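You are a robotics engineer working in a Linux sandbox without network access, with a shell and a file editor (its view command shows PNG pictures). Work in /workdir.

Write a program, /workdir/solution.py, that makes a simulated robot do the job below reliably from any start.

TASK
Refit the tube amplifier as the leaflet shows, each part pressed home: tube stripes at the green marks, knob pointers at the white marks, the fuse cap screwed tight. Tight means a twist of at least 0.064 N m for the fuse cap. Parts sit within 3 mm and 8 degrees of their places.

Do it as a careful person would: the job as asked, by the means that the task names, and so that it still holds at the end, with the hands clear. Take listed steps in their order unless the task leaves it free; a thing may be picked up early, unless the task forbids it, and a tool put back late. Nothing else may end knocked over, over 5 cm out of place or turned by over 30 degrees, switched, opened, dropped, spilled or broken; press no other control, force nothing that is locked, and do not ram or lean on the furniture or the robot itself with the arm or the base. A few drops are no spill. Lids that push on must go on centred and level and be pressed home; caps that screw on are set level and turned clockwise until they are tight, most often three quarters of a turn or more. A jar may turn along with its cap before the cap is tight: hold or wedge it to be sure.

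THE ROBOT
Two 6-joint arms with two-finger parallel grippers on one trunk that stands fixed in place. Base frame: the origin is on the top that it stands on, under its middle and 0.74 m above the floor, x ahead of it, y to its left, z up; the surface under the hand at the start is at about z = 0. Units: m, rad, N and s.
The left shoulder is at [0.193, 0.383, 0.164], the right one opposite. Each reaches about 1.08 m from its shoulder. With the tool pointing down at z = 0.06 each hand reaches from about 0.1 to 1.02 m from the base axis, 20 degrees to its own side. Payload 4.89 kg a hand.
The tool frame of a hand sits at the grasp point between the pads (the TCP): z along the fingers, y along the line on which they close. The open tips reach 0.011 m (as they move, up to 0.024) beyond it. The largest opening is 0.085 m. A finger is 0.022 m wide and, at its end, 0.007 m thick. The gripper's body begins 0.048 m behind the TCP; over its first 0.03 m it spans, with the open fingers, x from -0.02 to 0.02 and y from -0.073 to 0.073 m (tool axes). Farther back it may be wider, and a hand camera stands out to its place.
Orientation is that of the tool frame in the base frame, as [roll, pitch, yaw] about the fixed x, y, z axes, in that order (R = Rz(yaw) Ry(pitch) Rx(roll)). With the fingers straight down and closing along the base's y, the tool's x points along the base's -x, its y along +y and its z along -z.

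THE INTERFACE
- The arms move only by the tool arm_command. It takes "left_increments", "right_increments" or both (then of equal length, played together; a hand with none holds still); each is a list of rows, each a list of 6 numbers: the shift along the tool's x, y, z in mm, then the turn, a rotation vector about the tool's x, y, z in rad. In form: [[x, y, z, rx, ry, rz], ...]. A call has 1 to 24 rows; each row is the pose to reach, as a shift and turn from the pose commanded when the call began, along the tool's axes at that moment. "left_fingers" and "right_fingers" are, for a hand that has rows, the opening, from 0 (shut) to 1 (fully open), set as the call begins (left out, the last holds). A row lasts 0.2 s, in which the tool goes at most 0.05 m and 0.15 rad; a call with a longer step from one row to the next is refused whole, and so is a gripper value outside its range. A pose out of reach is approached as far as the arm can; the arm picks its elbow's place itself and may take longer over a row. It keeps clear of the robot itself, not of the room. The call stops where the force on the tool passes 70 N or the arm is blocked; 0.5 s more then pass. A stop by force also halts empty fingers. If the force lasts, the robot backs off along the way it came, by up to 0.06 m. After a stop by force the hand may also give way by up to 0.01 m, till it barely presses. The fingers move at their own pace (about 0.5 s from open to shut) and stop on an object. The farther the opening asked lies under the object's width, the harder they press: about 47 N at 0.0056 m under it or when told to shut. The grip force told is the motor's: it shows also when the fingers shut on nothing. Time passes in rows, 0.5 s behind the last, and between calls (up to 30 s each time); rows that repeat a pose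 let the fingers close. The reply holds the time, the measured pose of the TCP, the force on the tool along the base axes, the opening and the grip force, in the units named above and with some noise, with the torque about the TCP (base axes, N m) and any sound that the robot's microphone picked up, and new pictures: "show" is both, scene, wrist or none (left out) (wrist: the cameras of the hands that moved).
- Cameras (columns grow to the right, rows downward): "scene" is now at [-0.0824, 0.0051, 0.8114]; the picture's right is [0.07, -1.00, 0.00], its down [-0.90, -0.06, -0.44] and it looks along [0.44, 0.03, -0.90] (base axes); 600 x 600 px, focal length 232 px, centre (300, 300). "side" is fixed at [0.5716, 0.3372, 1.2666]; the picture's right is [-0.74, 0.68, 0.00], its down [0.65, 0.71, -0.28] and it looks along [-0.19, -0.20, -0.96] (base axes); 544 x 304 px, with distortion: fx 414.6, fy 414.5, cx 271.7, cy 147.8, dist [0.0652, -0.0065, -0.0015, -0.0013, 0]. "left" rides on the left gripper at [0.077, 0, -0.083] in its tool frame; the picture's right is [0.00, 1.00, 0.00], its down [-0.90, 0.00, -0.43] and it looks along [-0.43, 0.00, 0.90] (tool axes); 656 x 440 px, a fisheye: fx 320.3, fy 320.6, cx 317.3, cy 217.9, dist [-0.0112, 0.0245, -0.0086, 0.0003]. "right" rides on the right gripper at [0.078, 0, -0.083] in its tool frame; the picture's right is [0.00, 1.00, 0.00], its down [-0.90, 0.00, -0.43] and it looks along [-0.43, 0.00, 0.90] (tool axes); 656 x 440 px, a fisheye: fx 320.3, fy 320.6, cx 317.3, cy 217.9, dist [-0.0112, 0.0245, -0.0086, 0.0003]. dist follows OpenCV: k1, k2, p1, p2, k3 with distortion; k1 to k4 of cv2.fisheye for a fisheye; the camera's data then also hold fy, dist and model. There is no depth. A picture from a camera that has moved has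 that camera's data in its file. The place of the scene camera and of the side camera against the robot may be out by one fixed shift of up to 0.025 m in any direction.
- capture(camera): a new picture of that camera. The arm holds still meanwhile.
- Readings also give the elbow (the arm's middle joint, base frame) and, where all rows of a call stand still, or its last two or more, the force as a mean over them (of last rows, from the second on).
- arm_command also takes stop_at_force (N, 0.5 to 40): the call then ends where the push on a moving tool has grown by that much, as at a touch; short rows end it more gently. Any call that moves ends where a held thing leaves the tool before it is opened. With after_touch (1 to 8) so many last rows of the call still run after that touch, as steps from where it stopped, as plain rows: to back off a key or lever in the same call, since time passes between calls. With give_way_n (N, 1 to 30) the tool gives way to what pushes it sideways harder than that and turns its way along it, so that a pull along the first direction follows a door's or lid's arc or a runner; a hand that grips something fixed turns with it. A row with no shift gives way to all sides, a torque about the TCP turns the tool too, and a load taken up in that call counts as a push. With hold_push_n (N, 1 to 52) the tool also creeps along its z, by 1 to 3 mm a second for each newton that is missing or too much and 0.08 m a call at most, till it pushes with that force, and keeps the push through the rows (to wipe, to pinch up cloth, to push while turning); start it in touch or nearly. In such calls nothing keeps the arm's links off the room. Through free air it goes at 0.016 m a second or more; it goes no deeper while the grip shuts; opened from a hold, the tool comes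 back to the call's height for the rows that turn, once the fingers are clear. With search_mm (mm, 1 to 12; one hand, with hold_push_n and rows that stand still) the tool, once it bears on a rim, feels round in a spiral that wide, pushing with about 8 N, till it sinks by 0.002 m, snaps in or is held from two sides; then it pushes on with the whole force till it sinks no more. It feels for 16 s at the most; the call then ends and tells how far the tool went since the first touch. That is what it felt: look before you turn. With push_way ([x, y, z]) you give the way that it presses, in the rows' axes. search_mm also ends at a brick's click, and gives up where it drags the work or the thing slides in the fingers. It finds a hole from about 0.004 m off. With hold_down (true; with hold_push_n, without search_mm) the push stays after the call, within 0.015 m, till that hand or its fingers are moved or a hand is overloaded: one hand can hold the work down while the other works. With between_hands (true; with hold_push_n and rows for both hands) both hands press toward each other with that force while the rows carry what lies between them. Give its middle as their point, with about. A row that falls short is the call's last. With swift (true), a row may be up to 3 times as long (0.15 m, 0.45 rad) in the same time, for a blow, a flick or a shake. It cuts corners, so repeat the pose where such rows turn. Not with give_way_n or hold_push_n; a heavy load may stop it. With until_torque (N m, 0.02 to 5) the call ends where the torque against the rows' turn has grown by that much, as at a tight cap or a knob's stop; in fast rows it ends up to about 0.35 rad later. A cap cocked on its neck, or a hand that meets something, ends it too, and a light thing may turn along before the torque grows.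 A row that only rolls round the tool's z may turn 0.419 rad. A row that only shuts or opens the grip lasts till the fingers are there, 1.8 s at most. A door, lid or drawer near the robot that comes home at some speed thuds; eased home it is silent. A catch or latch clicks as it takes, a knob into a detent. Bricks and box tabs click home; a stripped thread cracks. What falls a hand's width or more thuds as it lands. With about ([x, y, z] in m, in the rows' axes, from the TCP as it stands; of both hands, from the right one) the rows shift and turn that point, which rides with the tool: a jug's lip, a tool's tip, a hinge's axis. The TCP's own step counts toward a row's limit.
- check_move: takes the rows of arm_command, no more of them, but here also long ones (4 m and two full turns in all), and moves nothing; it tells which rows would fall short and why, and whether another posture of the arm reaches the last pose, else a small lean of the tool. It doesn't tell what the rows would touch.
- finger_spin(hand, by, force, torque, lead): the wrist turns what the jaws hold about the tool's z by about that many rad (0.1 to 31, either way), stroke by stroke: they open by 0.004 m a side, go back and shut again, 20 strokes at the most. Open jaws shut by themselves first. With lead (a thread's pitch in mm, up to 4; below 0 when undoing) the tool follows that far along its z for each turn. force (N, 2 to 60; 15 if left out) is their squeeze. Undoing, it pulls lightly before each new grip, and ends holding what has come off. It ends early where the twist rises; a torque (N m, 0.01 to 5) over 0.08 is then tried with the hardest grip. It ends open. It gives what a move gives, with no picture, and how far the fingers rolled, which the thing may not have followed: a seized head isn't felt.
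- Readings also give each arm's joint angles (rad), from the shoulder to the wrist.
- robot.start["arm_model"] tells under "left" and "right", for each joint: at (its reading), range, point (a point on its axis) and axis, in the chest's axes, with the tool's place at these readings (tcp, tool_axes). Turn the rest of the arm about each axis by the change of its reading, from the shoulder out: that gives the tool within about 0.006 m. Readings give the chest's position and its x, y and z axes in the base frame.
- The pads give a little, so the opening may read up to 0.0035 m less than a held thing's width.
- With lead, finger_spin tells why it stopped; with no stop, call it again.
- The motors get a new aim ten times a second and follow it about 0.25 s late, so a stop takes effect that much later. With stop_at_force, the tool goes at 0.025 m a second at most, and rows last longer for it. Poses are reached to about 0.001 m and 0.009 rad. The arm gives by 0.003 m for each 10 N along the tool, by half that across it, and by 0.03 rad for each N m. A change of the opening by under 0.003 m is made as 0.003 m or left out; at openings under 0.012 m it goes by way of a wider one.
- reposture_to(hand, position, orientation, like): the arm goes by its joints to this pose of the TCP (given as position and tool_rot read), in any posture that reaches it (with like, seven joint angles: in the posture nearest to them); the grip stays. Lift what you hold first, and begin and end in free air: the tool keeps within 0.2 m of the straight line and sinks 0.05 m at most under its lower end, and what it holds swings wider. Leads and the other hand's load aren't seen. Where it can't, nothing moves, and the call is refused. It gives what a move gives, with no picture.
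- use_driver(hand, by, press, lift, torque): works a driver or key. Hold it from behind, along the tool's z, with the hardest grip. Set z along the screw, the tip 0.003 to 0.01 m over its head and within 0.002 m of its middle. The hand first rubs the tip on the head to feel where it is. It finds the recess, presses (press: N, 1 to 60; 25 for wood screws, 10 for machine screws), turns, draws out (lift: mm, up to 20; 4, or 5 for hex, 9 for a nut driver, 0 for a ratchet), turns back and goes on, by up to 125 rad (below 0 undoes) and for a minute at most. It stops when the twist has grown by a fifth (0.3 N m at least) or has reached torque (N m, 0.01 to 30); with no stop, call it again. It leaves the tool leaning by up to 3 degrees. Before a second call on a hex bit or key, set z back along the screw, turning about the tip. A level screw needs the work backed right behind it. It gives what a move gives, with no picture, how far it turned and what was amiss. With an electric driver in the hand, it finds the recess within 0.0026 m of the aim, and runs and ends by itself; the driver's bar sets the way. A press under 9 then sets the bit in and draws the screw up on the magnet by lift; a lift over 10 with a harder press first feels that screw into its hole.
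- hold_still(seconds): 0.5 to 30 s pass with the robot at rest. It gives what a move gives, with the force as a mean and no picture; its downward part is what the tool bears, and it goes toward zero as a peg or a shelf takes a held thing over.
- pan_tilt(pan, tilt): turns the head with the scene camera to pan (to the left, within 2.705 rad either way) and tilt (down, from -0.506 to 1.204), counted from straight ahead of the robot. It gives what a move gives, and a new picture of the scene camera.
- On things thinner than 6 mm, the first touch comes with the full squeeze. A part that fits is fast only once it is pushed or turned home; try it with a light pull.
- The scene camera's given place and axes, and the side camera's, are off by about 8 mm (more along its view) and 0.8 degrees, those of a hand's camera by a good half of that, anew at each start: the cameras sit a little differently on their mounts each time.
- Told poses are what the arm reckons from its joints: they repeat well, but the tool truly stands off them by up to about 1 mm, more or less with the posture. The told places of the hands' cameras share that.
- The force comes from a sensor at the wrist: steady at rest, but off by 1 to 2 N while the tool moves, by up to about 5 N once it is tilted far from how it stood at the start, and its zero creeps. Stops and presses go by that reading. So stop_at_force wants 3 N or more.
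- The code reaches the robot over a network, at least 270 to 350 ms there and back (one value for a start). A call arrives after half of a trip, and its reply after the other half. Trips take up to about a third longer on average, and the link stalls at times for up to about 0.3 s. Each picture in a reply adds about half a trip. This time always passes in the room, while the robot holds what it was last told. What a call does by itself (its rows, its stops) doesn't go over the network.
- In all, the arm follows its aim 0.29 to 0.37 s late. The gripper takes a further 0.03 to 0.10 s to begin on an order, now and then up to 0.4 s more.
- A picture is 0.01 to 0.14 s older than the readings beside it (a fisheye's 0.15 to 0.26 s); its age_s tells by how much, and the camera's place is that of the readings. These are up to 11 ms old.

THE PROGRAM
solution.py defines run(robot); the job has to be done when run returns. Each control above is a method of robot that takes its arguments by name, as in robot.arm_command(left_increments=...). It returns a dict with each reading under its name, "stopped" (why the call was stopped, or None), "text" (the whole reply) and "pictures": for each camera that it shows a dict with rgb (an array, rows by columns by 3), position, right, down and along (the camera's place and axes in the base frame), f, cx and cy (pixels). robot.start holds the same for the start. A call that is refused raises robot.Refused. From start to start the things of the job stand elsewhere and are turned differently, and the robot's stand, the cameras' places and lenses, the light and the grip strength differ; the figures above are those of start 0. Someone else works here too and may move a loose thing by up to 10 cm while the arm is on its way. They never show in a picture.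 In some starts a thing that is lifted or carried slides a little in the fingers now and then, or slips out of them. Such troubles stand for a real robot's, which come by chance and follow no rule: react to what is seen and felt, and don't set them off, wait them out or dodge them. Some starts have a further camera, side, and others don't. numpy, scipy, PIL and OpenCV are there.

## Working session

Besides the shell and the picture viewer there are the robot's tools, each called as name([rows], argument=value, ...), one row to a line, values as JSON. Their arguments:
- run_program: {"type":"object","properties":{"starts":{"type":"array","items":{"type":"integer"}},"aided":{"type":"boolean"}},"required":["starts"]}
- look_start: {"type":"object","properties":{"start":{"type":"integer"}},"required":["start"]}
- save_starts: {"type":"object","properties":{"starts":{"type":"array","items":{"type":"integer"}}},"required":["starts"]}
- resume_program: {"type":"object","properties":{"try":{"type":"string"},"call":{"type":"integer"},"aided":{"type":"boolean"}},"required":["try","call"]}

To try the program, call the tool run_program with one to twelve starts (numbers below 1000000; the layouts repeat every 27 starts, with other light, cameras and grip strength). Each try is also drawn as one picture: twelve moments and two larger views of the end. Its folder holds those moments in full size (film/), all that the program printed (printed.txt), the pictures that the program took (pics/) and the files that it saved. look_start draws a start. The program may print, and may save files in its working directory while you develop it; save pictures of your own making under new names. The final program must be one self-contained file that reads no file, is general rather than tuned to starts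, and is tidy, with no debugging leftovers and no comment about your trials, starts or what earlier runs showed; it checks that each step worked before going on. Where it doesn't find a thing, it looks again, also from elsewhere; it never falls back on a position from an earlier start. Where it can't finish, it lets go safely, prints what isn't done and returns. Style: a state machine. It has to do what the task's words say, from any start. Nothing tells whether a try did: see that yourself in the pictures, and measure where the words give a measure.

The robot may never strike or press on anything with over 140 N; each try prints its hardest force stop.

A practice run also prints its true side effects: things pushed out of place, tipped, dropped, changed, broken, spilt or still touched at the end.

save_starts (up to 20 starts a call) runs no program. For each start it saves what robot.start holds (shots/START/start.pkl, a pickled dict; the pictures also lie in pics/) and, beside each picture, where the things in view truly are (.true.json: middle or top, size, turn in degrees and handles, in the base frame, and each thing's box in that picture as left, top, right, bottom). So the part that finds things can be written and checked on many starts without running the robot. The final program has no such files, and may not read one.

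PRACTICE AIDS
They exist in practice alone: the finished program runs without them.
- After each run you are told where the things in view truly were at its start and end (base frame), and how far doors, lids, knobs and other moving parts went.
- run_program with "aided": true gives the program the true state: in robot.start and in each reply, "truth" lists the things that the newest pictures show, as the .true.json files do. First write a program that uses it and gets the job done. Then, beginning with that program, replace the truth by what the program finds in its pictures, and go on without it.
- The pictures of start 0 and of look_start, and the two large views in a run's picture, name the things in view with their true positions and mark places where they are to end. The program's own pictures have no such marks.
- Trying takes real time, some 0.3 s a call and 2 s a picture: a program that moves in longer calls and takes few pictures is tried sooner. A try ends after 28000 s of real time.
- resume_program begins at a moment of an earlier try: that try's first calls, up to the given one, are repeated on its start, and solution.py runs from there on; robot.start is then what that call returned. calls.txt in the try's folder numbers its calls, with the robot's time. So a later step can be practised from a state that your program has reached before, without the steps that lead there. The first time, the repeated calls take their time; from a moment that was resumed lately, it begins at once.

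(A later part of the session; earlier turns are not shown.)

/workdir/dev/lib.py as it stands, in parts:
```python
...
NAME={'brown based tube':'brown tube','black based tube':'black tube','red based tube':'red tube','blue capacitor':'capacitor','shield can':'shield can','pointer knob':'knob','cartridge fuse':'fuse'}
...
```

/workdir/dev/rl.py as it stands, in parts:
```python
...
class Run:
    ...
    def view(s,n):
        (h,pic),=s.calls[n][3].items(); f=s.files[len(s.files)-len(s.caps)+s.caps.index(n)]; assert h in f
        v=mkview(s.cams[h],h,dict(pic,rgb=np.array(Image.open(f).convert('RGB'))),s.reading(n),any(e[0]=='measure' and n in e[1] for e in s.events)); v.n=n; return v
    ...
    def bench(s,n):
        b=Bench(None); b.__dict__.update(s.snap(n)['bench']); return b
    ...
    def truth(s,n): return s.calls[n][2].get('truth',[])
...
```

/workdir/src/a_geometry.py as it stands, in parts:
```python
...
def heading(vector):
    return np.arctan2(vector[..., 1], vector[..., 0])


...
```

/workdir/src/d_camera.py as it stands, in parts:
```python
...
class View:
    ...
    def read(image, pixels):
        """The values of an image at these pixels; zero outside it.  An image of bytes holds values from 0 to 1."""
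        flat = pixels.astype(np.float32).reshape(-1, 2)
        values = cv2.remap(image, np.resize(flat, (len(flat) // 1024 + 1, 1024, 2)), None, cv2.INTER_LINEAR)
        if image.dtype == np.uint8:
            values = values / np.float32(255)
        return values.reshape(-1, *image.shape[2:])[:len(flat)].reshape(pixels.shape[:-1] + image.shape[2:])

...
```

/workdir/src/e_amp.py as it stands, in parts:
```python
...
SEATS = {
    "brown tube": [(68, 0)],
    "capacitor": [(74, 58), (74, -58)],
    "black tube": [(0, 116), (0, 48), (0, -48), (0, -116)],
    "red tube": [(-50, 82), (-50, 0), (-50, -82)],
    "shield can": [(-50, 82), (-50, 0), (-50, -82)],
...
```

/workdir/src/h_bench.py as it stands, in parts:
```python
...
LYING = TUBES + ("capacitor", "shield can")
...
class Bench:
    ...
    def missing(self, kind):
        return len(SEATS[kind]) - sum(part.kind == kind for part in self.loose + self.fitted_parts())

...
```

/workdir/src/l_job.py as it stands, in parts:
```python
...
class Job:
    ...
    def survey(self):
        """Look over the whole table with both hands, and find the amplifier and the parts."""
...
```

```bash
cd /workdir && cat src/k_arms.py && cat dev/lib.py dev/rl.py dev/hook.py dev/x_drop.py
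```

```text
# ---------------------------------------------------------------- driving the arms

ROW_SHIFT, ROW_TURN, ROWS_PER_CALL = 0.044, 0.13, 22


class Setback(Exception):
    """A step did not work out."""


class Dropped(Setback):
    """A load has left its hand."""


class OutOfReach(Setback):
    def __init__(self, pose):
        super().__init__(f"the {pose.hand} arm fell short of {pose.position.round(3)}")
        self.pose = pose


def stations(rows):
    """Shares of a way that is so many rows long.  The last steps are short, so that the arm settles on its aim."""
    left = np.r_[np.linspace(rows, 0.27, max(int(np.ceil(rows - 0.27)), 0) + 1)[1:], 0.09, 0.0]
    return 1 - left[left < rows] / rows if rows > 0 else np.ones(1)


class Arms:
    """The robot's two arms: their state, their loads, their cameras and their moves."""

    def __init__(self, robot):
        self.robot, self.reading = robot, dict(robot.start)
        self.cameras = {hand: Camera() for hand in HANDS}
        self.load = dict.fromkeys(HANDS)
        self.snaps = 0

    def pose(self, hand):
        axes = Rotation.from_euler("xyz", self.reading[f"{hand}_tool_rot"]).as_matrix()
        return Pose(hand, np.array(self.reading[f"{hand}_position"], float), axes, self.reading[f"{hand}_grip_width"])

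    def joints(self, hand):
        joints = self.pose(hand).joints
        return np.delete(self.reading[f"{hand}_joint angles"], 2) if joints is None else joints

    def twist(self, hand):
        """The torque with which the tool turns its load clockwise, seen from above."""
        return self.reading[f"{hand}_wrist_torque"][2]

    def carried(self, hand):
        """The hand's load in the base frame."""
        return self.load[hand].moved(self.pose(hand))

    def solids(self, hand):
        return link_solids(hand, self.joints(hand)) + self.pose(hand).boxes() + (self.carried(hand).solids() if self.load[hand] else [])

    def note(self, reply):
        """Take in the readings of a reply, and notice a load that has left its hand."""
        self.reading.update(reply)
        self.snaps += "heard: snap" in reply["text"]
        for hand, load in self.load.items():
            if load and self.pose(hand).opening < 0.5 * grip_width(load):
                self.load[hand] = None
                raise Dropped(f"the {load.kind} slipped out of the {hand} hand")

    def look(self, hand):
        """Take a picture.  Only the palm can hide a load; any part of the robot can hide what is on the table."""
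        self.note(self.robot.capture(camera=hand))
        *fingers, palm = self.pose(hand).bodies()[:11]
        links = POST + link_solids(hand, self.joints(hand)) + link_solids(other(hand), self.joints(other(hand)))
        rest = fingers + self.pose(other(hand)).bodies() + [link.skin() for link in links]
        return View(self.cameras[hand], self.reading["pictures"][hand], self.pose(hand).position,
                    [palm] if any(self.load.values()) else [palm] + rest)

    def play(self, poses, opening=None, **options):
        """Take a tool through these poses.  Returns whether the robot stopped on the way."""
        hand = poses[0].hand
        if opening is not None:
            options[f"{hand}_fingers"] = float(np.clip(opening / WIDEST, 0, 1))
        for first in range(0, len(poses), ROWS_PER_CALL):
            start, batch = self.pose(hand), poses[first:first + ROWS_PER_CALL]
            rows = [np.r_[(pose.position - start.position) @ start.axes / MM, rotvec(start.axes.T @ pose.axes)].tolist() for pose in batch]
            try:
                self.note(self.robot.arm_command(**{f"{hand}_increments": rows}, **options))
            except self.robot.Refused as refusal:
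                raise Setback(f"the {hand} arm refused a move: {refusal}") from None
            if "out of reach" in self.reading["text"] and not self.pose(hand).is_near(batch[-1], 3 * MM):
                raise OutOfReach(poses[-1])
            if self.reading["stopped"]:
                return True
        return False

    def line(self, goal, step=ROW_SHIFT, **options):
        """Move a tool in a straight line, by this much a row.  Returns whether the robot stopped on the way."""
        start = self.pose(goal.hand)
        shift, swing = goal.position - start.position, rotvec(goal.axes @ start.axes.T)
        shares = stations(max(np.linalg.norm(shift) / step, np.linalg.norm(swing) / ROW_TURN))
        return self.play([Pose(goal.hand, start.position + share * shift, turn(swing, share) @ start.axes) for share in shares], **options)

    def approach(self, goal):
        """Move a tool in a straight line that is meant to be free, but stop at a touch."""
        if self.line(goal, 0.02, stop_at_force=8):
            raise Setback(f"the {goal.hand} hand touched something on its way")

    def follow(self, hand, waypoints, opening=None):
        """Move an arm along straight lines in joint space."""
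        poses = []
        for start, end in zip(waypoints, waypoints[1:]):
            joints = sweep(start, end, 0.01)
            tcps, axes, _ = forward(hand, joints)
            turns = Rotation.from_matrix(axes[1:] @ axes[:-1].transpose(0, 2, 1)).magnitude()
            rows = np.r_[0, np.cumsum(np.maximum(np.linalg.norm(np.diff(tcps, axis=0), axis=1) / ROW_SHIFT, turns / ROW_TURN))]
            if rows[-1] > 1e-3:
                poses += poses_at(hand, np.stack([np.interp(stations(rows[-1]) * rows[-1], rows, angles) for angles in joints.T], -1))
        if self.play(poses or [self.pose(hand)], opening):
            raise Setback(f"the {hand} arm was stopped on its way: {self.reading['stopped']}")

    def push(self, hand, force, poses=None, **options):
        """Push straight down with this force while the tool stands still or goes through these poses."""
        pose = self.pose(hand)
        return self.play(poses or [pose] * 3, hold_push_n=force, push_way=(-Z @ pose.axes).tolist(), **options)

    def press(self, hand, forces):
        """Push down ever harder till something snaps.  Returns whether it did."""
        for force in forces:
            if not self.snaps:
                self.push(hand, force)
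        return self.snaps > 0

    def set_fingers(self, hand, opening):
        self.play([self.pose(hand)] * 2, opening)

    def grip(self, hand, part):
        """Shut the fingers on a part that lies between them, and check that they hold it."""
        opening = self.pose(hand).opening
        self.set_fingers(hand, 0.0)
        load = part.relative(self.pose(hand))
        load = replace(load, middle=load.middle * (1, 0, 1), axis=unit(load.axis * (1, 0, 1)))
        if not -3.5 * MM < self.pose(hand).opening - grip_width(load) < 4 * MM:
            self.set_fingers(hand, opening)
            raise Setback(f"the {hand} hand did not get hold of the {part.kind}")
        self.load[hand] = load

    def let_go(self, hand, spare):
        self.load[hand] = None
        self.set_fingers(hand, self.pose(hand).opening + spare)
import glob,pickle,json,os,sys,time
sys.path.insert(0,'/workdir/dev')
from montage import montage
for _f in sorted(glob.glob('/workdir/src/*.py')): exec(compile(open(_f).read(),_f,'exec'))
def truth(s):
    T={}
    for f in glob.glob(f'/workdir/shots/{s%27}/pics/*.true.json'):
        for t in json.load(open(f))['things']: T[(t['name'],tuple(t['centre']))]=t
    return list(T.values())
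def show(ims,cols,out='/workdir/v/a.png',labels=None,scale=1):
    ims=[np.clip(i,0,255).astype(np.uint8) for i in ims]
    ims=[np.dstack([i]*3) if i.ndim==2 else i[:,:,::-1] for i in ims]
    if scale!=1: ims=[cv2.resize(i,None,fx=scale,fy=scale,interpolation=cv2.INTER_AREA if scale<1 else cv2.INTER_CUBIC) for i in ims]
    montage(ims,cols,out,labels)
def mkview(cam,hand,pic,rd,held=False):
    J={h:np.delete(rd[h+'_joint angles'],2) for h in HANDS}
    def P(h):
        if h+'_tool_rot' in rd: return Pose(h,np.array(rd[h+'_position'],float),Rotation.from_euler('xyz',rd[h+'_tool_rot']).as_matrix(),rd[h+'_grip_width'])
        p=poses_at(h,J[h])[0]; return replace(p,position=np.array(rd.get(h+'_position',p.position),float))
    B=P(hand).bodies()[:11]; B=B[10:] if held else B+P(other(hand)).bodies()+[x.skin() for x in POST+link_solids('left',J['left'])+link_solids('right',J['right'])]
    v=View(cam,pic,P(hand).position,B); v.hand=hand; v.rd=rd; v.pose=P(hand); return v
def scan(s):
    """calibrated survey views of layout s -> views, amp frame"""
    if 1<=s<=4: raw=[(x[0],x[4],{x[0]+'_position':x[1],'left_joint angles':x[5],'right_joint angles':x[6]}) for x in pickle.load(open(f'/workdir/runs/007_start{s}/scan.pkl','rb'))]
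    else: raw=[(x[1],x[2],x[3]) for x in pickle.load(open(f'/workdir/runs/01{2 if s<16 else 4}_start{s}/shots.pkl','rb'))]
    C=pickle.load(open(f'/workdir/dev/cache/cal{s}.pkl','rb')); cams={h:Camera(C[h][0]) for h in HANDS}
    V=[mkview(cams[h],h,pic,rd) for h,pic,rd in raw]
    for h in HANDS: cams[h].table_tint=table_tint([v for v in V if v.hand==h])
    return V,Frame(C['right'][1],C['right'][2]),cams
def shots(run,s):
    S=pickle.load(open(glob.glob(f'/workdir/runs/{run}*/shots.pkl')[0],'rb')); out=[]; cams=scan(s)[2]
    for t,h,pic,rd,m in S:
        cams[h].mount=m; v=mkview(cams[h],h,pic,rd); v.tag=t; out.append(v)
    return out
def crop(v,p,r=90,im=None):
    u=v.pixel(np.array(p,float)).astype(int); im=np.pad(v.rgb if im is None else im,((300,300),(300,300),(0,0))); return im[u[1]+300-r:u[1]+300+r,u[0]+300-r:u[0]+300+r]
def overlay(v,part,r=90,k=2,gain=1.3):
    u0=v.pixel(part.middle).astype(int); im=cv2.resize(np.clip(crop(v,part.middle,r)*gain,0,255).astype(np.uint8),None,fx=k,fy=k,interpolation=cv2.INTER_CUBIC)
    A=frame_about(part.axis,v.place-part.middle); P=edges(part.shape,(v.place-part.middle)@A,False)[0]@A.T+part.middle
    for u,ok in zip(v.pixel(P),v.shows(P)):
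        q=np.round((u-u0+r+0.5)*k-0.5).astype(int)
        if 0<=q.min() and q.max()<2*r*k: im[q[1]:q[1]+2,q[0]:q[0]+2]=(0,255,0) if ok else (255,0,255)
    return im
NAME={'brown based tube':'brown tube','black based tube':'black tube','red based tube':'red tube','blue capacitor':'capacitor','shield can':'shield can','pointer knob':'knob','cartridge fuse':'fuse'}
np.set_printoptions(suppress=True,linewidth=170)
def bench(s):
    a,r,l,P,t,u=pickle.load(open(f'/workdir/dev/cache/bench{s}.pkl','rb')); b=Bench(Frame(**a)); b.rack,b.leaflet,b.top,b.bare=Frame(**r),Frame(**l),t,u; b.loose=[Part(**p) for p in P]; return b
def nearest(V,p):
    return min([v for v in V if v.shows(np.array([p],float))[0]],key=lambda v:np.linalg.norm(v.place-p))
"""helpers for the folders of dev runs"""
from lib import *
_src=open('/workdir/dev/hook.py').read(); exec(_src[_src.index('def plain'):_src.index('TNAME')])
from PIL import Image
class Run:
    def __init__(s,name):
        s.dir=glob.glob(f'/workdir/runs/{name}')[0]; D=pickle.load(open(s.dir+'/dev.pkl','rb')); s.calls,s.snaps,s.events=D['calls'],D['snaps'],D['events']
        s.cams=fancy(s.snaps[-1][2]['cameras']); s.first=min(s.calls)
        s.caps=[n for n,c in sorted(s.calls.items()) if c[3]]
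        s.files=sorted((f for f in glob.glob(s.dir+'/pics/*.png') if not os.path.basename(f).startswith('000')),key=lambda f:int(os.path.basename(f).split('_')[0]))
    def reading(s,n):
        return next(s.calls[k][2] for k in range(n,s.first-1,-1) if k in s.calls and 'clock' in s.calls[k][2])
    def view(s,n):
        (h,pic),=s.calls[n][3].items(); f=s.files[len(s.files)-len(s.caps)+s.caps.index(n)]; assert h in f
        v=mkview(s.cams[h],h,dict(pic,rgb=np.array(Image.open(f).convert('RGB'))),s.reading(n),any(e[0]=='measure' and n in e[1] for e in s.events)); v.n=n; return v
    def snap(s,n):
        return fancy([x for x in s.snaps if x[0]<=n][-1][2])
    def bench(s,n):
        b=Bench(None); b.__dict__.update(s.snap(n)['bench']); return b
    def event(s,n):
        return [[fancy(x) for x in e] for e in s.events if n in e[1]][-1]
    def part(s,n):
        e=s.event(n)
        if e[0]=='sight': return e[3]
        rd=s.reading(n); h=e[2]
        return e[4].moved(Pose(h,np.array(rd[h+'_position']),Rotation.from_euler('xyz',rd[h+'_tool_rot']).as_matrix()))
    def truth(s,n): return s.calls[n][2].get('truth',[])
if __name__=='__main__':
    R=Run(sys.argv[1]); mode=sys.argv[2]; ns=[int(a) for a in sys.argv[3:]]
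    if mode=='full': show([R.view(n).rgb for n in ns],2 if len(ns)<5 else 3,labels=[str(n) for n in ns],scale=1 if len(ns)<5 else 0.75)
    else: show([overlay(R.view(n),R.part(n),r=int(mode),k=max(1,200//int(mode))) for n in ns],4,labels=[str(n) for n in ns])


# ================================================================ development wrapper (not part of the final program)
import pickle, time, traceback, resource
RESUME = None
STOP_AFTER = None
SCRIPT = None
class Spy:
    def __init__(s, robot):
        s.r, s.start, s.Refused, s.n, s.calls, s.last = robot, robot.start, robot.Refused, 0, {}, robot.start
    def __getattr__(s, name):
        def call(**kw):
            s.n += 1
            try: reply = getattr(s.r, name)(**kw)
            except s.r.Refused as e:
                LOG(f'   #{s.n} REFUSED {e}'); raise
            s.last = reply
            s.calls[s.n] = (name, kw, {k: v for k, v in reply.items() if k != 'pictures'}, {h: {k: v for k, v in p.items() if k != 'rgb'} for h, p in reply['pictures'].items()})
            ex = [x for x in reply['text'].split('\n') if x and not x.startswith(('clock', 'left_', 'right_', 'chest', 'head', 'left joints', 'right joints', 'truth', 'picture'))]
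            opts = {k: v for k, v in kw.items() if not k.endswith(('increments', 'push_way', 'camera'))}
            if name == 'arm_command' and (ex or set(opts) - {'left_fingers', 'right_fingers', 'stop_at_force'}) and not (opts.get('hold_push_n') == 4 and not ex):
                h = 'left' if 'left_increments' in kw else 'right'
                ex = [('touch' if 'as much as was asked' in x else x[:230]) for x in ex]
                LOG(f"   #{s.n} {h[0]} {opts} {mm(reply[h + '_position'])} F{reply[h + '_ft_force']} Tz{reply[h + '_wrist_torque'][2]} w{reply[h + '_grip_width'] * 1000:.1f} {ex}")
            return reply
        return call
def mm(v): return '(' + ' '.join(f'{x * 1000:.1f}' for x in v) + ')'
def dg(v): return 'None' if v is None else f'{np.degrees(heading(v)):.1f}'
def LOG(x):
    with open('log.txt', 'a') as f: f.write(x + '\n')
def plain(x):
    if isinstance(x, (Part, Frame, Camera)): return (type(x).__name__, {k: plain(v) for k, v in x.__dict__.items()})
    if isinstance(x, Pose): return ('Pose', {k: getattr(x, k) for k in ('hand', 'position', 'axes', 'opening')})
    if isinstance(x, list): return [plain(v) for v in x]
    if isinstance(x, dict): return {k: plain(v) for k, v in x.items()}
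    return x
def fancy(x):
    if isinstance(x, tuple) and len(x) == 2 and isinstance(x[0], str) and x[0] in ('Part', 'Frame', 'Camera', 'Pose'): return globals()[x[0]](**{k: fancy(v) for k, v in x[1].items()})
    if isinstance(x, list): return [fancy(v) for v in x]
    if isinstance(x, dict): return {k: fancy(v) for k, v in x.items()}
    return x
TNAME = {'brown tube': 'brown based', 'black tube': 'black based', 'red tube': 'red based', 'capacitor': 'capacitor', 'shield can': 'shield can', 'knob': 'knob', 'fuse': 'cartridge', 'fuse cap': 'cap '}
def versus(spy, part):
    T = [t for t in spy.last.get('truth', []) if TNAME[part.kind] in t['name'] + ' ' and np.linalg.norm(t['centre'] - part.middle) < 0.04]
    if not T: return ''
    t = min(T, key=lambda t: np.linalg.norm(t['centre'] - part.middle))
    return f" | err{mm(part.middle - t['centre'])} yaw{t['yaw']} tilt{t['tilt']}"
def snapshot(job):
    b = job.bench
    return plain(dict(bench={k: v for k, v in b.__dict__.items()}, load=job.arms.load, cameras=job.arms.cameras, out=job.planner.avoided,
                      index=next((k for k, p in enumerate(b.loose) if p is job.part), None),
                      job={k: v for k, v in job.__dict__.items() if k not in ('arms', 'bench', 'planner', 'views') and not callable(v)}))
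def restore(job, snap):
    snap = fancy(snap); job.bench.__dict__.update(snap['bench']); job.arms.load, job.arms.cameras, job.planner.avoided = snap['load'], snap['cameras'], snap['out']
    job.__dict__.update(snap['job'])
    if snap['index'] is not None: job.part = job.bench.loose[snap['index']]
def run(robot):
    spy = Spy(robot); job = Job(spy); snaps, events = [], []; first = [None]
    if RESUME:
        n, name, snap = [x for x in pickle.load(open(f'/workdir/runs/{RESUME[0]}/dev.pkl', 'rb'))['snaps'] if x[0] == RESUME[1]][0]
        restore(job, snap); spy.n = n; first[0] = State[name]
    def save(): pickle.dump(dict(calls=spy.calls, snaps=snaps, events=events), open('dev.pkl', 'wb'))
    step, look, sight, measure, loc = job.step, job.arms.look, job.sight, job.measure, locate
    def step_(state):
        if first[0]: state, first[0] = first[0], None
        if STOP_AFTER and len(job.bench.fitted) >= STOP_AFTER: return State.FINISH
        snaps.append((spy.n, state.name, snapshot(job)))
        LOG(f"#{spy.n} t{job.arms.reading['clock']:.0f} cpu{time.process_time():.0f} {state.name} {job.kind} {len(job.bench.fitted)}" + (f' {mm(job.part.middle)}' if state.name == 'INSPECT' else ''))
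        out = step(state)
        if state.name == 'SURVEY': LOG(f"   missing {[(k, job.bench.missing(k)) for k in SEATS if job.bench.missing(k)]} mem{resource.getrusage(0).ru_maxrss // 1024}")
        if state.name in ('ENTER', 'PRESS') and job.holder: LOG(f'   depth {job.depth() * 1000:.1f}')
        if state.name in ('SURVEY', 'RELEASE', 'RECOVER', 'TAMP'): save()
        return out
    def look_(hand):
        view = look(hand); view.n = spy.n; return view
    def sight_(hand):
        before = job.part; ok = sight(hand); p = job.part
        events.append(('sight', [spy.n], plain(before), plain(p), ok))
        LOG(f'   #{spy.n} sight {hand[0]} {ok} d{mm(p.middle - before.middle)} s{p.score:.2f} ax{dg(p.axis)}{f' c{p.certainty:.2f}' if p.certainty else ''}{'' if p.mark is None else f' mark{dg(p.mark)} z{p.mark[2]:.2f}'}' + versus(spy, p)); return ok
    def measure_(hand, views, *a, **k):
        before = job.arms.load[hand]; p = measure(hand, views, *a, **k); l = job.arms.load[hand]
        events.append(('measure', [v.n for v in views], hand, plain(before), plain(l)))
        LOG(f'   #{spy.n} measure {hand[0]} foot{mm(l.at(0))} d{mm(l.at(0) - before.at(0))} ax{mm(l.axis)} s{p.score:.2f}{f' c{p.certainty:.2f}' if p.certainty else ''}{'' if l.mark is None else f' mark{l.mark.round(2)} world{dg(p.mark)}'}' + versus(spy, p)); return p
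    def loc_(views, amp, *a):
        f, c = loc(views, amp, *a); LOG(f'   locate n{c} d{mm(f.origin - amp.origin)} a{np.degrees(f.angle):.2f}'); return f, c
    job.step, job.arms.look, job.sight, job.measure = step_, look_, sight_, measure_
    globals().update(locate=loc_, print=lambda *a: LOG('!! ' + ' '.join(map(str, a))))
    try: SCRIPT(job, spy) if SCRIPT else job.run()
    except Exception: LOG('!! ' + traceback.format_exc()); raise
    finally: save()
def order(*kinds):
    old = dict(SEATS); SEATS.clear(); SEATS.update({k: old[k] for k in kinds + tuple(old)})
def SCRIPT(job, spy):
    rnd = np.random.default_rng(int(abs(spy.start['pictures']['left']['rgb'].sum()) % 1000)); arms, bench = job.arms, job.bench
    state = job.step(State.SURVEY); places = []
    screw = bench.amplifier.origin[1] < -0.02 or bench.rack.angle < -0.2
    if screw:
        order('fuse', 'fuse cap'); bench.fitted.append(('shield can', (-50, -82)))
        while state is not State.FINISH and job.kind in ('fuse', 'fuse cap') and job.steps < 40: job.steps += 1; state = job.step(state)
        bench.fitted.pop(0)
    for kind in ['knob'] * 4 + ([] if screw else ['fuse cap', 'fuse']) + ['red tube', 'black tube', 'capacitor', 'shield can']:
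        order(kind); parts = [p for p in bench.loose if p.kind == kind]
        job.part = max(parts, key=lambda p: p.is_upright); state = State.INSPECT
        for _ in range(12):
            state = job.step(state)
            if state is State.CHOOSE or (state is State.ASSESS and job.holder and hangs(arms.load[job.holder])): break
        hand = job.holder
        if not hand: continue
        pose = arms.pose(hand); load = arms.load[hand]
        try:
            if kind in TWO_ENDED:
                pose = placing(hand, load, np.array([0.2, -0.28 if kind == 'capacitor' else -0.2, rnd.uniform(0.05, 0.08)]), 0.0 if hand == 'right' else -1.0); job.travel(pose)
            else:
                goal = replace(pose, position=pose.position + np.r_[rnd.normal(size=2) * 0.015, rnd.uniform(0.01, 0.07)], axes=pose.axes @ turn(Y, rnd.choice([0, 0.2, -0.3, -0.5]) * (kind not in TUBES)) @ turn(X, rnd.normal() * 0.15))
                arms.line(goal)
            p = arms.carried(hand); LOG(f'!! drop {kind} foot{mm(p.at(0))} tilt{np.degrees(np.arccos(p.axis[2])):.0f}'); places.append(p)
            arms.let_go(hand, 0.02); arms.line(arms.pose(hand).shifted(0.05 * Z))
        except Setback as e: LOG(f'!! {e}')
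    job.step(State.SURVEY)
    for p in places:
        for a in (0.0, 2.0):
            target = Part(p.kind, at_height(p.middle, 0.02), Z); pose = job.planner.viewpoint(target, a, -0.2, always)
            try:
                if pose: job.travel(pose); arms.look(pose.hand); LOG(f'!! close {p.kind} #{spy.n}')
            except Setback as e: LOG(f'!! {e}')
    job.finish()
```

```bash
cd /workdir && cat src/d_camera.py && sed -n 1,30p src/e_amp.py && grep -n -B12 -A6 '!!' runs/019_start11/log.txt | head -70 | cut -c1-220
```

```text
# ---------------------------------------------------------------- hand cameras

CAMERA_PLACE = np.array([0.0775, 0.0, -0.083])
CAMERA_AXES = Rotation.from_euler("xyz", [-0.4445, 0.0, np.pi / 2]).as_matrix()

# A tint is the logarithm of red over green, blue over green and green, each less that of the bare table.
# Every colour has its usual tint and the spread around it.
COLOURS = {
    "table": ((0.0, 0.0, -0.1), (0.04, 0.04, 0.55)),
    "wood": ((0.05, -0.2, 0.45), (0.07, 0.07, 0.45)),
    "glass": ((-0.14, 0.11, 0.0), (0.06, 0.06, 0.4)),
    "dome": ((-0.17, 0.12, -0.2), (0.08, 0.09, 0.6)),
    "metal": ((-0.19, 0.15, 0.45), (0.08, 0.08, 0.55)),
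    "black": ((-0.09, 0.11, -0.65), (0.08, 0.09, 0.27)),
    "brown": ((0.27, -0.13, -0.25), (0.12, 0.12, 0.4)),
    "red": ((0.75, 0.0, -0.4), (0.25, 0.2, 0.6)),
    "blue": ((-0.42, 0.65, -0.1), (0.17, 0.17, 0.6)),
    "deck": ((-0.23, 0.18, 0.1), (0.06, 0.06, 0.35)),
    "cream": ((-0.15, -0.01, 0.6), (0.06, 0.08, 0.4)),
    "paper": ((-0.2, 0.1, 0.85), (0.07, 0.09, 0.25)),
}


@dataclass
class Camera:
    """What is known of a hand's camera: its shift and turn from the nominal seat, and how it sees the table."""
    mount: np.ndarray = field(default_factory=lambda: np.zeros(6))
    table_tint: np.ndarray = field(default_factory=lambda: np.zeros(3, np.float32))


class View:
    """One picture of a hand's fisheye camera, with the TCP and the convex bodies of the robot that may hide things."""

    def __init__(self, camera, picture, tcp, robot_bodies):
        self.camera, self.robot_bodies = camera, robot_bodies
        self.rgb = np.asarray(picture["rgb"])
        self.focal = np.array([picture["f"], picture["fy"]])
        self.centre = np.array([picture["cx"], picture["cy"]])
        self.distortion = np.r_[np.asarray(picture["dist"])[::-1], 1.0]
        u, _, vt = np.linalg.svd(np.array([picture["right"], picture["down"], picture["along"]]).T)
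        self.tcp, self.tool = tcp, u @ vt @ CAMERA_AXES.T
        self.likenesses = {}
        self.set_mount(camera.mount)

    def set_mount(self, mount):
        self.place = self.tcp + self.tool @ (CAMERA_PLACE + mount[:3])
        self.axes = self.tool @ Rotation.from_rotvec(mount[3:]).as_matrix() @ CAMERA_AXES

    def pixel(self, points):
        local = (points - self.place) @ self.axes
        radius = np.hypot(local[..., 0], local[..., 1]) + 1e-12
        angle = np.arctan2(radius, local[..., 2])
        bent = angle * np.polyval(self.distortion, np.minimum(angle, 1.3) ** 2)
        return local[..., :2] * (bent / radius)[..., None] * self.focal + self.centre

    def ray(self, pixels):
        offset = (np.asarray(pixels, float) - self.centre) / self.focal
        bent = angle = np.linalg.norm(offset, axis=-1) + 1e-12
        for _ in range(5):
            angle = bent / np.polyval(self.distortion, angle ** 2)
        local = np.concatenate([offset * (np.sin(angle) / bent)[..., None], np.cos(angle)[..., None]], -1)
        return local @ self.axes.T

    def on_level(self, pixels, z):
        rays = self.ray(pixels)
        return self.place + rays * ((z - self.place[2]) / np.minimum(rays[..., 2], -1e-6))[..., None]

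    @staticmethod
    def read(image, pixels):
        """The values of an image at these pixels; zero outside it.  An image of bytes holds values from 0 to 1."""
        flat = pixels.astype(np.float32).reshape(-1, 2)
        values = cv2.remap(image, np.resize(flat, (len(flat) // 1024 + 1, 1024, 2)), None, cv2.INTER_LINEAR)
        if image.dtype == np.uint8:
            values = values / np.float32(255)
        return values.reshape(-1, *image.shape[2:])[:len(flat)].reshape(pixels.shape[:-1] + image.shape[2:])

    def sample(self, image, points):
        return self.read(image, self.pixel(points))

    def shows(self, points):
        return self.sample(self.open_pixels, points) > 0.99

    def without(self, mask, bodies):
        """A mask, cleared where these convex bodies appear; each is given by points on it."""
        mask = mask.copy()
        for points in bodies:
            ahead = points[unit(points - self.place) @ self.axes[:, 2] > 0.2]
            if len(ahead) > 2:
                cv2.fillConvexPoly(mask, cv2.convexHull(np.round(self.pixel(ahead)).astype(np.int32)), 0.0)
        return mask

    @cached_property
    def open_pixels(self):
        """One where the picture shows the room, zero where it shows the robot or the lens's rim."""
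        lens = np.zeros(self.rgb.shape[:2], np.uint8)
        cv2.circle(lens, tuple(self.centre.astype(int).tolist()), int(1.02 * self.focal[0]), 255, -1)
        return cv2.erode(self.without(lens, self.robot_bodies), np.ones((3, 3)))

    @cached_property
    def grey(self):
        return self.rgb.mean(2, dtype=np.float32)

    @property
    def raw_tint(self):
        red, green, blue = np.moveaxis(np.log(cv2.GaussianBlur(self.rgb.astype(np.float32), (0, 0), 0.6) + 4), 2, 0)
        return np.dstack([red - green, blue - green, green])

    @cached_property
    def tint(self):
        return self.raw_tint - self.camera.table_tint

    def nearness(self, colour):
        """For each pixel, from 0 to 1, how near it is to a colour.  Cream is so light that it may burn out to white."""
        usual, spread = np.array(COLOURS[colour], np.float32)
        near = np.exp(-0.5 * (((self.tint - usual) / spread) ** 2).sum(-1))
        return np.where(self.rgb.min(2) > 200, 0.8, near) if colour == "cream" else near

    @cached_property
    def ground(self):
        """For each pixel, how near it is to the colour of the table or of the rack."""
        return self.nearness("table") + self.nearness("wood")

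    def likeness(self, colour):
        """For each pixel, from 0 to 1, how much more it looks like this colour than like the ground."""
        if colour not in self.likenesses:
            near = self.nearness(colour)
            share = near / (self.ground + 0.08 + (0 if colour in ("table", "wood") else near))
            self.likenesses[colour] = np.rint(255 * share).astype(np.uint8)
        return self.likenesses[colour]


TABLE = Frame(np.zeros(3), 0.0).box((-130, -700, -50), (740, 700, 0))


def table_points(z, step):
    return grid(at_height(TABLE.middle, z), X, Y, TABLE.half[0], TABLE.half[1], step)


def table_tint(views):
    """The commonest brownish tint on the table top."""
    points = table_points(0.0, 0.01)
    tints = np.vstack([view.sample(view.raw_tint, points[view.shows(points)]) for view in views])
    tints = tints[(tints[:, 0] > 0.04) & (tints[:, 1] < -0.02)]
    usual = np.median(tints, 0)
    for _ in range(3):
        usual = np.median(tints[np.abs(tints - usual)[:, :2].max(1) < 0.05], 0)
    return usual


# ---------------------------------------------------------------- the amplifier

DECK_Z, SOCKET_Z, CLAMP_Z, SHAFT_Z, HOLDER_Z = 0.057, 0.071, 0.067, 0.073, 0.077
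SEATS = {
    "brown tube": [(68, 0)],
    "capacitor": [(74, 58), (74, -58)],
    "black tube": [(0, 116), (0, 48), (0, -48), (0, -116)],
    "red tube": [(-50, 82), (-50, 0), (-50, -82)],
    "shield can": [(-50, 82), (-50, 0), (-50, -82)],
    "fuse": [(-50, -145)],
    "fuse cap": [(-50, -145)],
    "knob": [(-98, 124), (-98, 41), (-98, -41), (-98, -124)],
}
# The height of a part's foot where it meets its seat, where it is home and where the fingers let it go.
MOUTH_Z = {**dict.fromkeys(SEATS, SOCKET_Z), "capacitor": CLAMP_Z, "fuse": HOLDER_Z, "fuse cap": HOLDER_Z, "knob": SHAFT_Z}
HOME_Z = {**dict.fromkeys(SEATS, DECK_Z), "capacitor": 0.056, "fuse cap": 0.066, "knob": 0.0595}
RELEASE_Z = {**HOME_Z, "fuse": 0.066}
TUBES = ("brown tube", "black tube", "red tube")
SOCKETS = np.array([(x * MM, y * MM, SOCKET_Z) for kind in TUBES for x, y in SEATS[kind]])
LANDMARKS = np.vstack([SOCKETS, [(-77.4 * MM, y * MM, DECK_Z) for _, y in SEATS["knob"]]])
DECK_CORNERS = [(-117, -166, 57), (108, -166, 57), (108, 166, 57), (-117, 166, 57)]
PATTERN_STEP = 0.4 * MM


def find_amplifier(view):
    """A first guess of the amplifier's frame, from the pattern of its eight white sockets."""
    step = 2 * MM
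    points = grid(at_height(view.tcp, SOCKET_Z), X, Y, 0.3, 0.36, step)
420-   locate n1 d(0.1 0.3 0.0) a-0.28
421-   #786 measure l foot(4.0 0.3 37.4) d(-2.0 0.0 7.8) ax(-359.8 7.1 -933.0) s0.40 mark[-0.93  0.02  0.36] world0.9 | err(5.2 0.3 -8.0) yaw-90.0 tilt0
422-#786 t2049 cpu243 ENTER knob 17
423-   #788 l {'stop_at_force': 5} (246.0 9.6 101.1) F[0.4, -0.2, 1.7] Tz0.03 w22.1 ['touch']
424-   depth 8.3
425-#788 t2055 cpu243 PRESS knob 17
426-   #789 l {'hold_push_n': 25} (245.7 9.5 101.0) F[-2.2, 5.4, 23.9] Tz0.06 w22.1 []
427-   #790 l {'hold_push_n': 35} (244.5 9.4 98.4) F[-8.9, 6.6, 30.7] Tz0.06 w22.1 []
428-   depth 10.9
429-#790 t2058 cpu243 TAMP knob 17
430-   #795 l {'hold_push_n': 38} (255.9 10.4 96.0) F[-5.8, 7.1, 36.3] Tz0.01 w0.0 []
431-   #796 l {'hold_push_n': 52} (255.9 10.5 96.0) F[-8.6, 10.6, 52.3] Tz0.01 w0.0 []
432:!! Setback: the knob is not home.
433-#797 t2073 cpu243 RECOVER knob 17
434-#798 t2075 cpu244 CHOOSE knob 17
435-#798 t2075 cpu244 SURVEY knob 17
436-   locate n36 d(-0.3 -0.3 0.0) a-0.36
437-   missing [] mem516
438-#849 t2182 cpu254 CHOOSE knob 17
--
450-   #867 r {'stop_at_force': 5} (255.1 10.4 100.8) F[0.1, -0.4, 1.4] Tz0.03 w22.1 ['touch']
451-   depth 1.8
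452-#867 t2231 cpu258 PRESS knob 17
453-   #868 r {'hold_push_n': 14} (255.2 10.4 100.7) F[-3.9, -4.0, 14.2] Tz0.01 w22.1 []
454-   #869 r {'hold_push_n': 14, 'search_mm': 3} (254.6 9.1 88.8) F[0.5, 0.8, 1.8] Tz0.05 w22.1 ['the right tool went since the first touch: [-0.0004, -0.0013, -0.0121]', 'heard: snap', 'stopped in row 3 (right hand): i
455-   depth 13.8
456-#869 t2235 cpu258 RELEASE knob 17
457-#871 t2239 cpu259 CHOOSE knob 18
458-#871 t2239 cpu259 INSPECT knob 18 (656.9 -148.9 9.3)
459-   #873 sight r True d(-6.8 3.6 0.0) s0.30 ax0.0
460-#873 t2244 cpu259 PICK knob 18
461-#873 t2244 cpu260 NUDGE knob 18
462:!! There is no way to grip the knob.
463-#873 t2244 cpu260 SURVEY knob 18
464-   locate n31 d(1.2 -0.9 0.0) a-0.27
465-   missing [] mem516
466-#921 t2345 cpu270 CHOOSE knob 18
467-#921 t2345 cpu272 INSPECT knob 18 (203.4 27.5 9.3)
468-   #923 sight l True d(5.4 -0.7 0.0) s0.44 ax0.0 | err(2.9 -1.2 -3.7) yaw-17.0 tilt100
469-#923 t2361 cpu272 PICK knob 18
470-   #926 sight l True d(0.1 -0.1 0.0) s0.47 ax0.0 | err(3.0 -1.3 -3.7) yaw-17.0 tilt100
471:!! Setback: the left hand did not get hold of the knob.
472-#929 t2374 cpu274 RECOVER knob 18
473-#930 t2376 cpu274 CHOOSE knob 18
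474-#930 t2376 cpu274 SURVEY knob 18
475-   locate n39 d(0.0 0.0 0.0) a-0.26
476-   missing [] mem516
477-#981 t2485 cpu284 CHOOSE knob 18
478-#981 t2485 cpu285 INSPECT knob 18 (203.3 25.0 9.3)
479-   #985 sight r True d(4.3 -0.5 0.0) s0.31 ax0.0 | err(1.6 -0.4 -3.7) yaw-11.0 tilt100
480-#985 t2503 cpu285 PICK knob 18
481-   #988 sight r True d(-0.1 0.1 0.0) s0.34 ax0.0 | err(1.5 -0.3 -3.7) yaw-11.0 tilt100
482:!! Setback: the right hand did not get hold of the knob.
483-#991 t2516 cpu287 RECOVER knob 18
484-#992 t2518 cpu287 CHOOSE knob 18
485-#992 t2518 cpu287 SURVEY knob 18
486-   locate n36 d(-0.0 0.0 0.0) a-0.27
487-   missing [] mem516
488-#1040 t2616 cpu298 CHOOSE knob 18
489-#1040 t2616 cpu299 INSPECT knob 18 (204.5 22.4 9.3)
490-   #1043 sight l True d(3.4 0.2 0.0) s0.47 ax0.0 | err(1.9 -0.4 -3.7) yaw-10.0 tilt100
491-#1043 t2632 cpu299 PICK knob 18
492-   #1050 sight r True d(0.2 0.2 0.0) s0.34 ax0.0 | err(2.1 -0.2 -3.7) yaw-10.0 tilt100
493:!! Setback: the right hand did not get hold of the knob.
494-#1053 t2659 cpu301 RECOVER knob 18
495-#1054 t2661 cpu301 CHOOSE knob 18
496-#1054 t2661 cpu301 SURVEY knob 18
497-   locate n35 d(0.2 -0.1 0.0) a-0.31
498-   missing [] mem516
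499-#1102 t2755 cpu312 CHOOSE knob 18
```

```bash
cd /workdir && for r in runs/021*; do echo $r; grep -n -E '!!|SURVEY|missing' $r/log.txt | cut -c1-120 | tr '\n' ';'; echo; ls $r; done; cat dev/t55.py; grep -n -B6 -A3 'slipped' runs/020_start47/log.txt | cut -c1-200
```

```text
runs/021_start41
1:#0 t0 cpu1 SURVEY brown tube 0;3:   missing [] mem473;8:!! drop knob foot(169.5 -281.5 59.9) tilt2;13:!! drop knob foot(266.2 -210.0 71.5) tilt16;22:!! drop knob foot(168.8 -207.5 80.8) tilt2;27:!! drop fuse cap foot(372.3 -313.8 93.7) tilt29;34:!! drop fuse foot(244.4 340.8 83.6) tilt32;39:!! drop red tube foot(209.2 363.4 88.5) tilt14;51:!! drop capacitor foot(200.4 -280.6 54.0) tilt0;59:!! drop shield can foot(200.4 -200.1 51.8) tilt0;60:#208 t550 cpu68 SURVEY shield can 0;62:   missing [('red tube', 1)] mem568;63:!! close knob #269;64:!! close knob #274;65:!! close knob #276;66:!! close knob #278;67:!! close knob #280;68:!! close knob #282;69:!! close fuse cap #284;70:!! close fuse cap #286;71:!! close fuse #290;72:!! close fuse #292;73:!! close red tube #294;74:!! close red tube #299;75:!! close capacitor #308;76:!! close capacitor #313;77:!! close shield can #315;78:!! close shield can #317;79:!! Not fitted: shield can, shield can, shield can, capacitor, capacitor, black tube, black tube, black tube, black tu;
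calls.txt
dev.pkl
film
film.png
log.txt
pics
printed.txt
solution.py
runs/021_start47
1:#0 t0 cpu1 SURVEY brown tube 0;2:   missing [] mem477;45:!! drop knob foot(211.5 -243.5 50.3) tilt12;50:!! drop knob foot(187.7 -397.3 62.4) tilt17;55:!! drop knob foot(266.4 -382.2 37.8) tilt0;60:!! drop knob foot(344.3 -445.3 29.9) tilt4;65:!! drop red tube foot(395.3 197.9 60.8) tilt2;70:!! drop black tube foot(401.3 217.2 109.5) tilt12;79:!! drop capacitor foot(201.1 -280.8 63.2) tilt0;88:!! drop shield can foot(200.2 -200.4 58.3) tilt0;89:#367 t861 cpu68 SURVEY shield can 2;91:   missing [('black tube', 1)] mem575;92:!! close knob #428;93:!! close knob #431;94:!! close knob #436;95:!! close knob #441;96:!! close knob #444;97:!! close knob #446;98:!! close knob #448;99:!! close knob #450;100:!! close red tube #454;101:!! close red tube #457;102:!! close black tube #460;103:!! close black tube #463;104:!! close capacitor #468;105:!! close capacitor #473;106:!! close shield can #475;107:!! close shield can #478;108:!! Not fitted: shield can, shield can, shield can, capacitor, capacitor, black tube, black tube, black tube, black t;
calls.txt
dev.pkl
film
film.png
log.txt
pics
printed.txt
solution.py
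runs/021_start50
1:#0 t0 cpu1 SURVEY brown tube 0;2:   missing [] mem473;7:!! drop knob foot(126.1 -226.6 59.7) tilt14;12:!! drop knob foot(224.2 -436.5 35.7) tilt7;14:!! the left arm fell short of [ 0.226 -0.44   0.116];19:!! drop knob foot(163.6 -169.2 99.4) tilt34;26:!! the right arm fell short of [ 0.064 -0.168  0.065];31:!! drop fuse cap foot(167.4 -326.3 62.7) tilt12;36:!! drop fuse foot(281.4 261.6 60.1) tilt28;41:!! drop red tube foot(358.5 357.6 77.3) tilt13;46:!! drop black tube foot(388.8 267.8 86.1) tilt6;52:!! Setback: the right hand touched something on its way.;54:!! drop capacitor foot(200.1 -278.6 78.2) tilt0;62:!! drop shield can foot(201.0 -200.2 76.7) tilt0;63:#188 t486 cpu66 SURVEY shield can 0;65:   missing [('fuse cap', 1)] mem507;66:!! close knob #248;67:!! close knob #253;68:!! close knob #255;69:!! close knob #258;70:!! close knob #261;71:!! close knob #263;72:!! close fuse cap #268;73:!! close fuse cap #273;74:!! close fuse #277;75:!! close fuse #279;76:!! close red tube #282;77:!! close red tube #285;78:!! close black tube #287;79:!! close black tube #290;80:!! close knob #295;81:!! close knob #300;82:!! close shield can #302;83:!! close shield can #304;84:!! Not fitted: shield can, shield can, shield can, capacitor, capacitor, black tube, black tube, black tube, black tu;
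calls.txt
dev.pkl
film
film.png
log.txt
pics
printed.txt
solution.py
runs/021_start53
1:#0 t0 cpu1 SURVEY brown tube 0;4:   missing [] mem474;46:!! drop knob foot(282.4 -256.6 84.2) tilt14;51:!! drop knob foot(119.6 -290.8 62.0) tilt17;56:!! drop knob foot(315.0 -221.6 86.8) tilt29;62:!! drop knob foot(118.6 -162.7 64.8) tilt29;69:!! drop red tube foot(211.1 426.3 76.9) tilt1;76:!! drop black tube foot(274.1 394.6 78.1) tilt2;84:!! drop capacitor foot(200.3 -279.9 66.1) tilt0;92:!! drop shield can foot(199.6 -199.4 75.4) tilt0;93:#319 t796 cpu99 SURVEY shield can 2;95:   missing [('black tube', 1), ('red tube', 1)] mem570;96:!! close knob #379;97:!! close knob #381;98:!! close knob #386;100:!! the right arm fell short of [ 0.136 -0.877  0.412];101:!! close knob #392;102:!! close knob #394;103:!! close knob #396;104:!! close knob #398;105:!! close red tube #402;106:!! close red tube #407;107:!! close black tube #410;108:!! close black tube #413;109:!! close capacitor #417;110:!! close capacitor #422;111:!! close shield can #424;112:!! close shield can #426;113:!! Not fitted: shield can, shield can, shield can, capacitor, capacitor, black tube, black tube, black tube, black t;
calls.txt
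dev.pkl
film
film.png
log.txt
pics
printed.txt
solution.py
from rl import *
import re
ims=[];labs=[]
for s in (41,50):
    R=Run(f'021_start{s}'); L=open(R.dir+'/log.txt').read(); C=re.findall(r'close (.*) #(\d+)',L)
    for k,n in C[::2]:
        if k in('knob','fuse cap','fuse'): ims.append(R.view(int(n)).rgb[40:400,108:528]); labs.append(f'{s} {k} {n}')
show(ims,4,labels=labs,scale=0.85)
256-   #527 sight l True d(0.9 0.8 0.6) s0.40 ax-129.9 c0.34 | err(0.8 1.2 1.1) yaw-130.0 tilt90
257-#527 t1528 cpu351 PICK shield can 10
258-   #533 sight r True d(-0.9 -0.9 -0.9) s0.42 ax-129.7 c0.65 | err(-0.1 0.2 0.3) yaw-130.0 tilt90
259-#536 t1556 cpu352 ASSESS shield can 10
260-#536 t1556 cpu352 PASS_OVER shield can 10
261-   #537 r {} (130.4 -85.0 98.2) F[-1.0, -1.1, -0.7] Tz-0.1 w0.0 ['stopped in row 8 (right hand): the held thing left the tool; the commanded pose is now the measured one']
262:!! Setback: the shield can slipped out of the right hand.
263-#537 t1559 cpu352 RECOVER shield can 10
264-#537 t1559 cpu352 CHOOSE shield can 10
265-#537 t1559 cpu352 SURVEY shield can 10
```

```bash
cd /workdir/dev && export OMP_NUM_THREADS=1 OPENBLAS_NUM_THREADS=1 && cat > t56.py <<'E'
"""re-run the survey after the drops of run 021 and compare it with the truth"""
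from rl import *
import re
def after(s):
    R=Run(f'021_start{s}'); n0=[x[0] for x in R.snaps if x[1]=='SURVEY'][-1]; C=[(k,int(n)) for k,n in re.findall(r'close (.*) #(\d+)',open(R.dir+'/log.txt').read())]
    caps=[n for n in R.caps if n0<n<C[0][1]]; b=R.bench(n0); T={}
    for n in sorted(R.calls):
        if n>n0:
            for t in R.truth(n): T[tuple(np.round(np.array(t['centre'])/0.008))+(t['name'],)]=t
    return R,[R.view(n) for n in caps],b,list(T.values()),C
if __name__=='__main__':
  for s in sys.argv[1:] or (41,47,50,53):
    R,V,b,T,C=after(s); t0=time.process_time(); b.mistakes=[]
    b.dropped={'knob','fuse cap','fuse','red tube','black tube','capacitor','shield can'}
    b.survey(V); print('==',s,f'{time.process_time()-t0:.0f}s',[(k,b.missing(k)) for k in SEATS if b.missing(k)],'rack',(b.rack.origin*1000).round())
    used=set()
    for p in b.loose:
        c=[t for t in T if NAME.get(t['name'],t['name'])==p.kind and np.linalg.norm(t['centre']-p.middle)<0.015]
        used|={id(t) for t in c}
        tilt=np.degrees(np.arccos(p.axis[2]))
        if not c or abs(c[0]['tilt']-tilt)>12 or np.linalg.norm(c[0]['centre']-p.middle)>0.004 or (p.middle[2]>0.025 and tilt>20) or (p.kind not in LYING and tilt>20):
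            print('  ',p.kind,(p.middle*1000).round(),f'tilt{tilt:.0f} h{np.degrees(heading(p.axis)):.0f} s{p.score:.2f}', [((p.middle-t['centre']).round(3)*1000,t['tilt'],t['yaw']) for t in c[:1]] or 'NO TRUTH')
    for t in T:
        if id(t) not in used and t['name'] in NAME: print('   MISSED',t['name'],np.array(t['centre'])*1000,t['tilt'],t['yaw'])
E
(python t56.py 41 47 > /tmp/a.txt 2>&1 & python t56.py 50 53 > /tmp/b.txt 2>&1; wait); cat /tmp/a.txt /tmp/b.txt
```

```text
== 41 49s [('red tube', 1)] rack [306. 397.   0.]
   fuse [237. 333.  20.] tilt0 h0 s0.00 NO TRUTH
   knob [ 168. -223.   10.] tilt0 h0 s0.45 [(array([ 0., -1., -3.]), 100, -118.0)]
   knob [ 183. -152.   10.] tilt0 h0 s0.44 NO TRUTH
   fuse cap [ 534. -280.   13.] tilt0 h0 s0.44 NO TRUTH
   knob [ 262. -213.   10.] tilt0 h0 s0.37 [(array([ 2., -3., -3.]), 100, -157.0)]
   MISSED red based tube [239. 402.  34.] 93 -32.0
   MISSED cartridge fuse [167. 320.   3.] 90 81.0
== 47 43s [('black tube', 1)] rack [399. 247.   0.]
   brown tube [466. 254.  64.] tilt0 h0 s0.41 NO TRUTH
   black tube [472. 189.  55.] tilt0 h0 s0.30 NO TRUTH
   black tube [458. 319.  55.] tilt0 h0 s0.29 NO TRUTH
   capacitor [ 217. -311.   15.] tilt89 h144 s0.76 NO TRUTH
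   capacitor [  89. -285.   14.] tilt90 h-0 s0.76 NO TRUTH
   red tube [317. 416.  14.] tilt93 h179 s0.66 NO TRUTH
   red tube [129.  93.  14.] tilt93 h-168 s0.61 NO TRUTH
   shield can [ 282. -271.   20.] tilt89 h169 s0.53 NO TRUTH
   knob [ 168. -435.   10.] tilt0 h0 s0.53 NO TRUTH
   shield can [ 452. -381.   19.] tilt90 h112 s0.53 NO TRUTH
   black tube [212. 365.  15.] tilt91 h-112 s0.55 NO TRUTH
   shield can [ -11. -163.   19.] tilt90 h82 s0.45 NO TRUTH
   knob [ 364. -447.   10.] tilt0 h0 s0.44 NO TRUTH
   knob [ 225. -414.   10.] tilt0 h0 s0.44 NO TRUTH
   knob [ 182. -242.   10.] tilt0 h0 s0.43 NO TRUTH
   red tube [556.   0.  22.] tilt110 h95 s0.47 NO TRUTH
== 50 36s [('fuse cap', 1)] rack [350. 315.   0.]
   fuse [284. 249.  20.] tilt0 h0 s0.00 NO TRUTH
   knob [ -31. -133.   10.] tilt0 h0 s0.48 NO TRUTH
   knob [ 199. -292.   10.] tilt0 h0 s0.42 [(array([-1., -2., -3.]), 100, -10.0)]
   black tube [408. 191.  16.] tilt91 h-4 s0.43 [(array([ 1., -0., -4.]), 98, 115.0)]
   knob [ 125. -194.   10.] tilt0 h0 s0.39 [(array([-2., -2., -3.]), 100, 23.0)]
   MISSED cartridge fuse [263. 256.  23.] 90 -76.0
== 53 46s [('black tube', 1), ('red tube', 1)] rack [283. 405.   0.]
   knob [ 342. -298.   10.] tilt0 h0 s0.45 NO TRUTH
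   knob [  94. -222.   10.] tilt0 h0 s0.42 [(array([-0., -3., -3.]), 100, -159.0)]
   knob [ 200. -175.   10.] tilt0 h0 s0.38 [(array([-1., -2., -3.]), 100, -45.0)]
   knob [ 70. -91.  10.] tilt0 h0 s0.37 [(array([-4.,  4., -0.]), 180, 33.0)]
   MISSED black based tube [270. 336.  35.] 91 4.0
   MISSED red based tube [201. 383.  34.] 93 35.0
```

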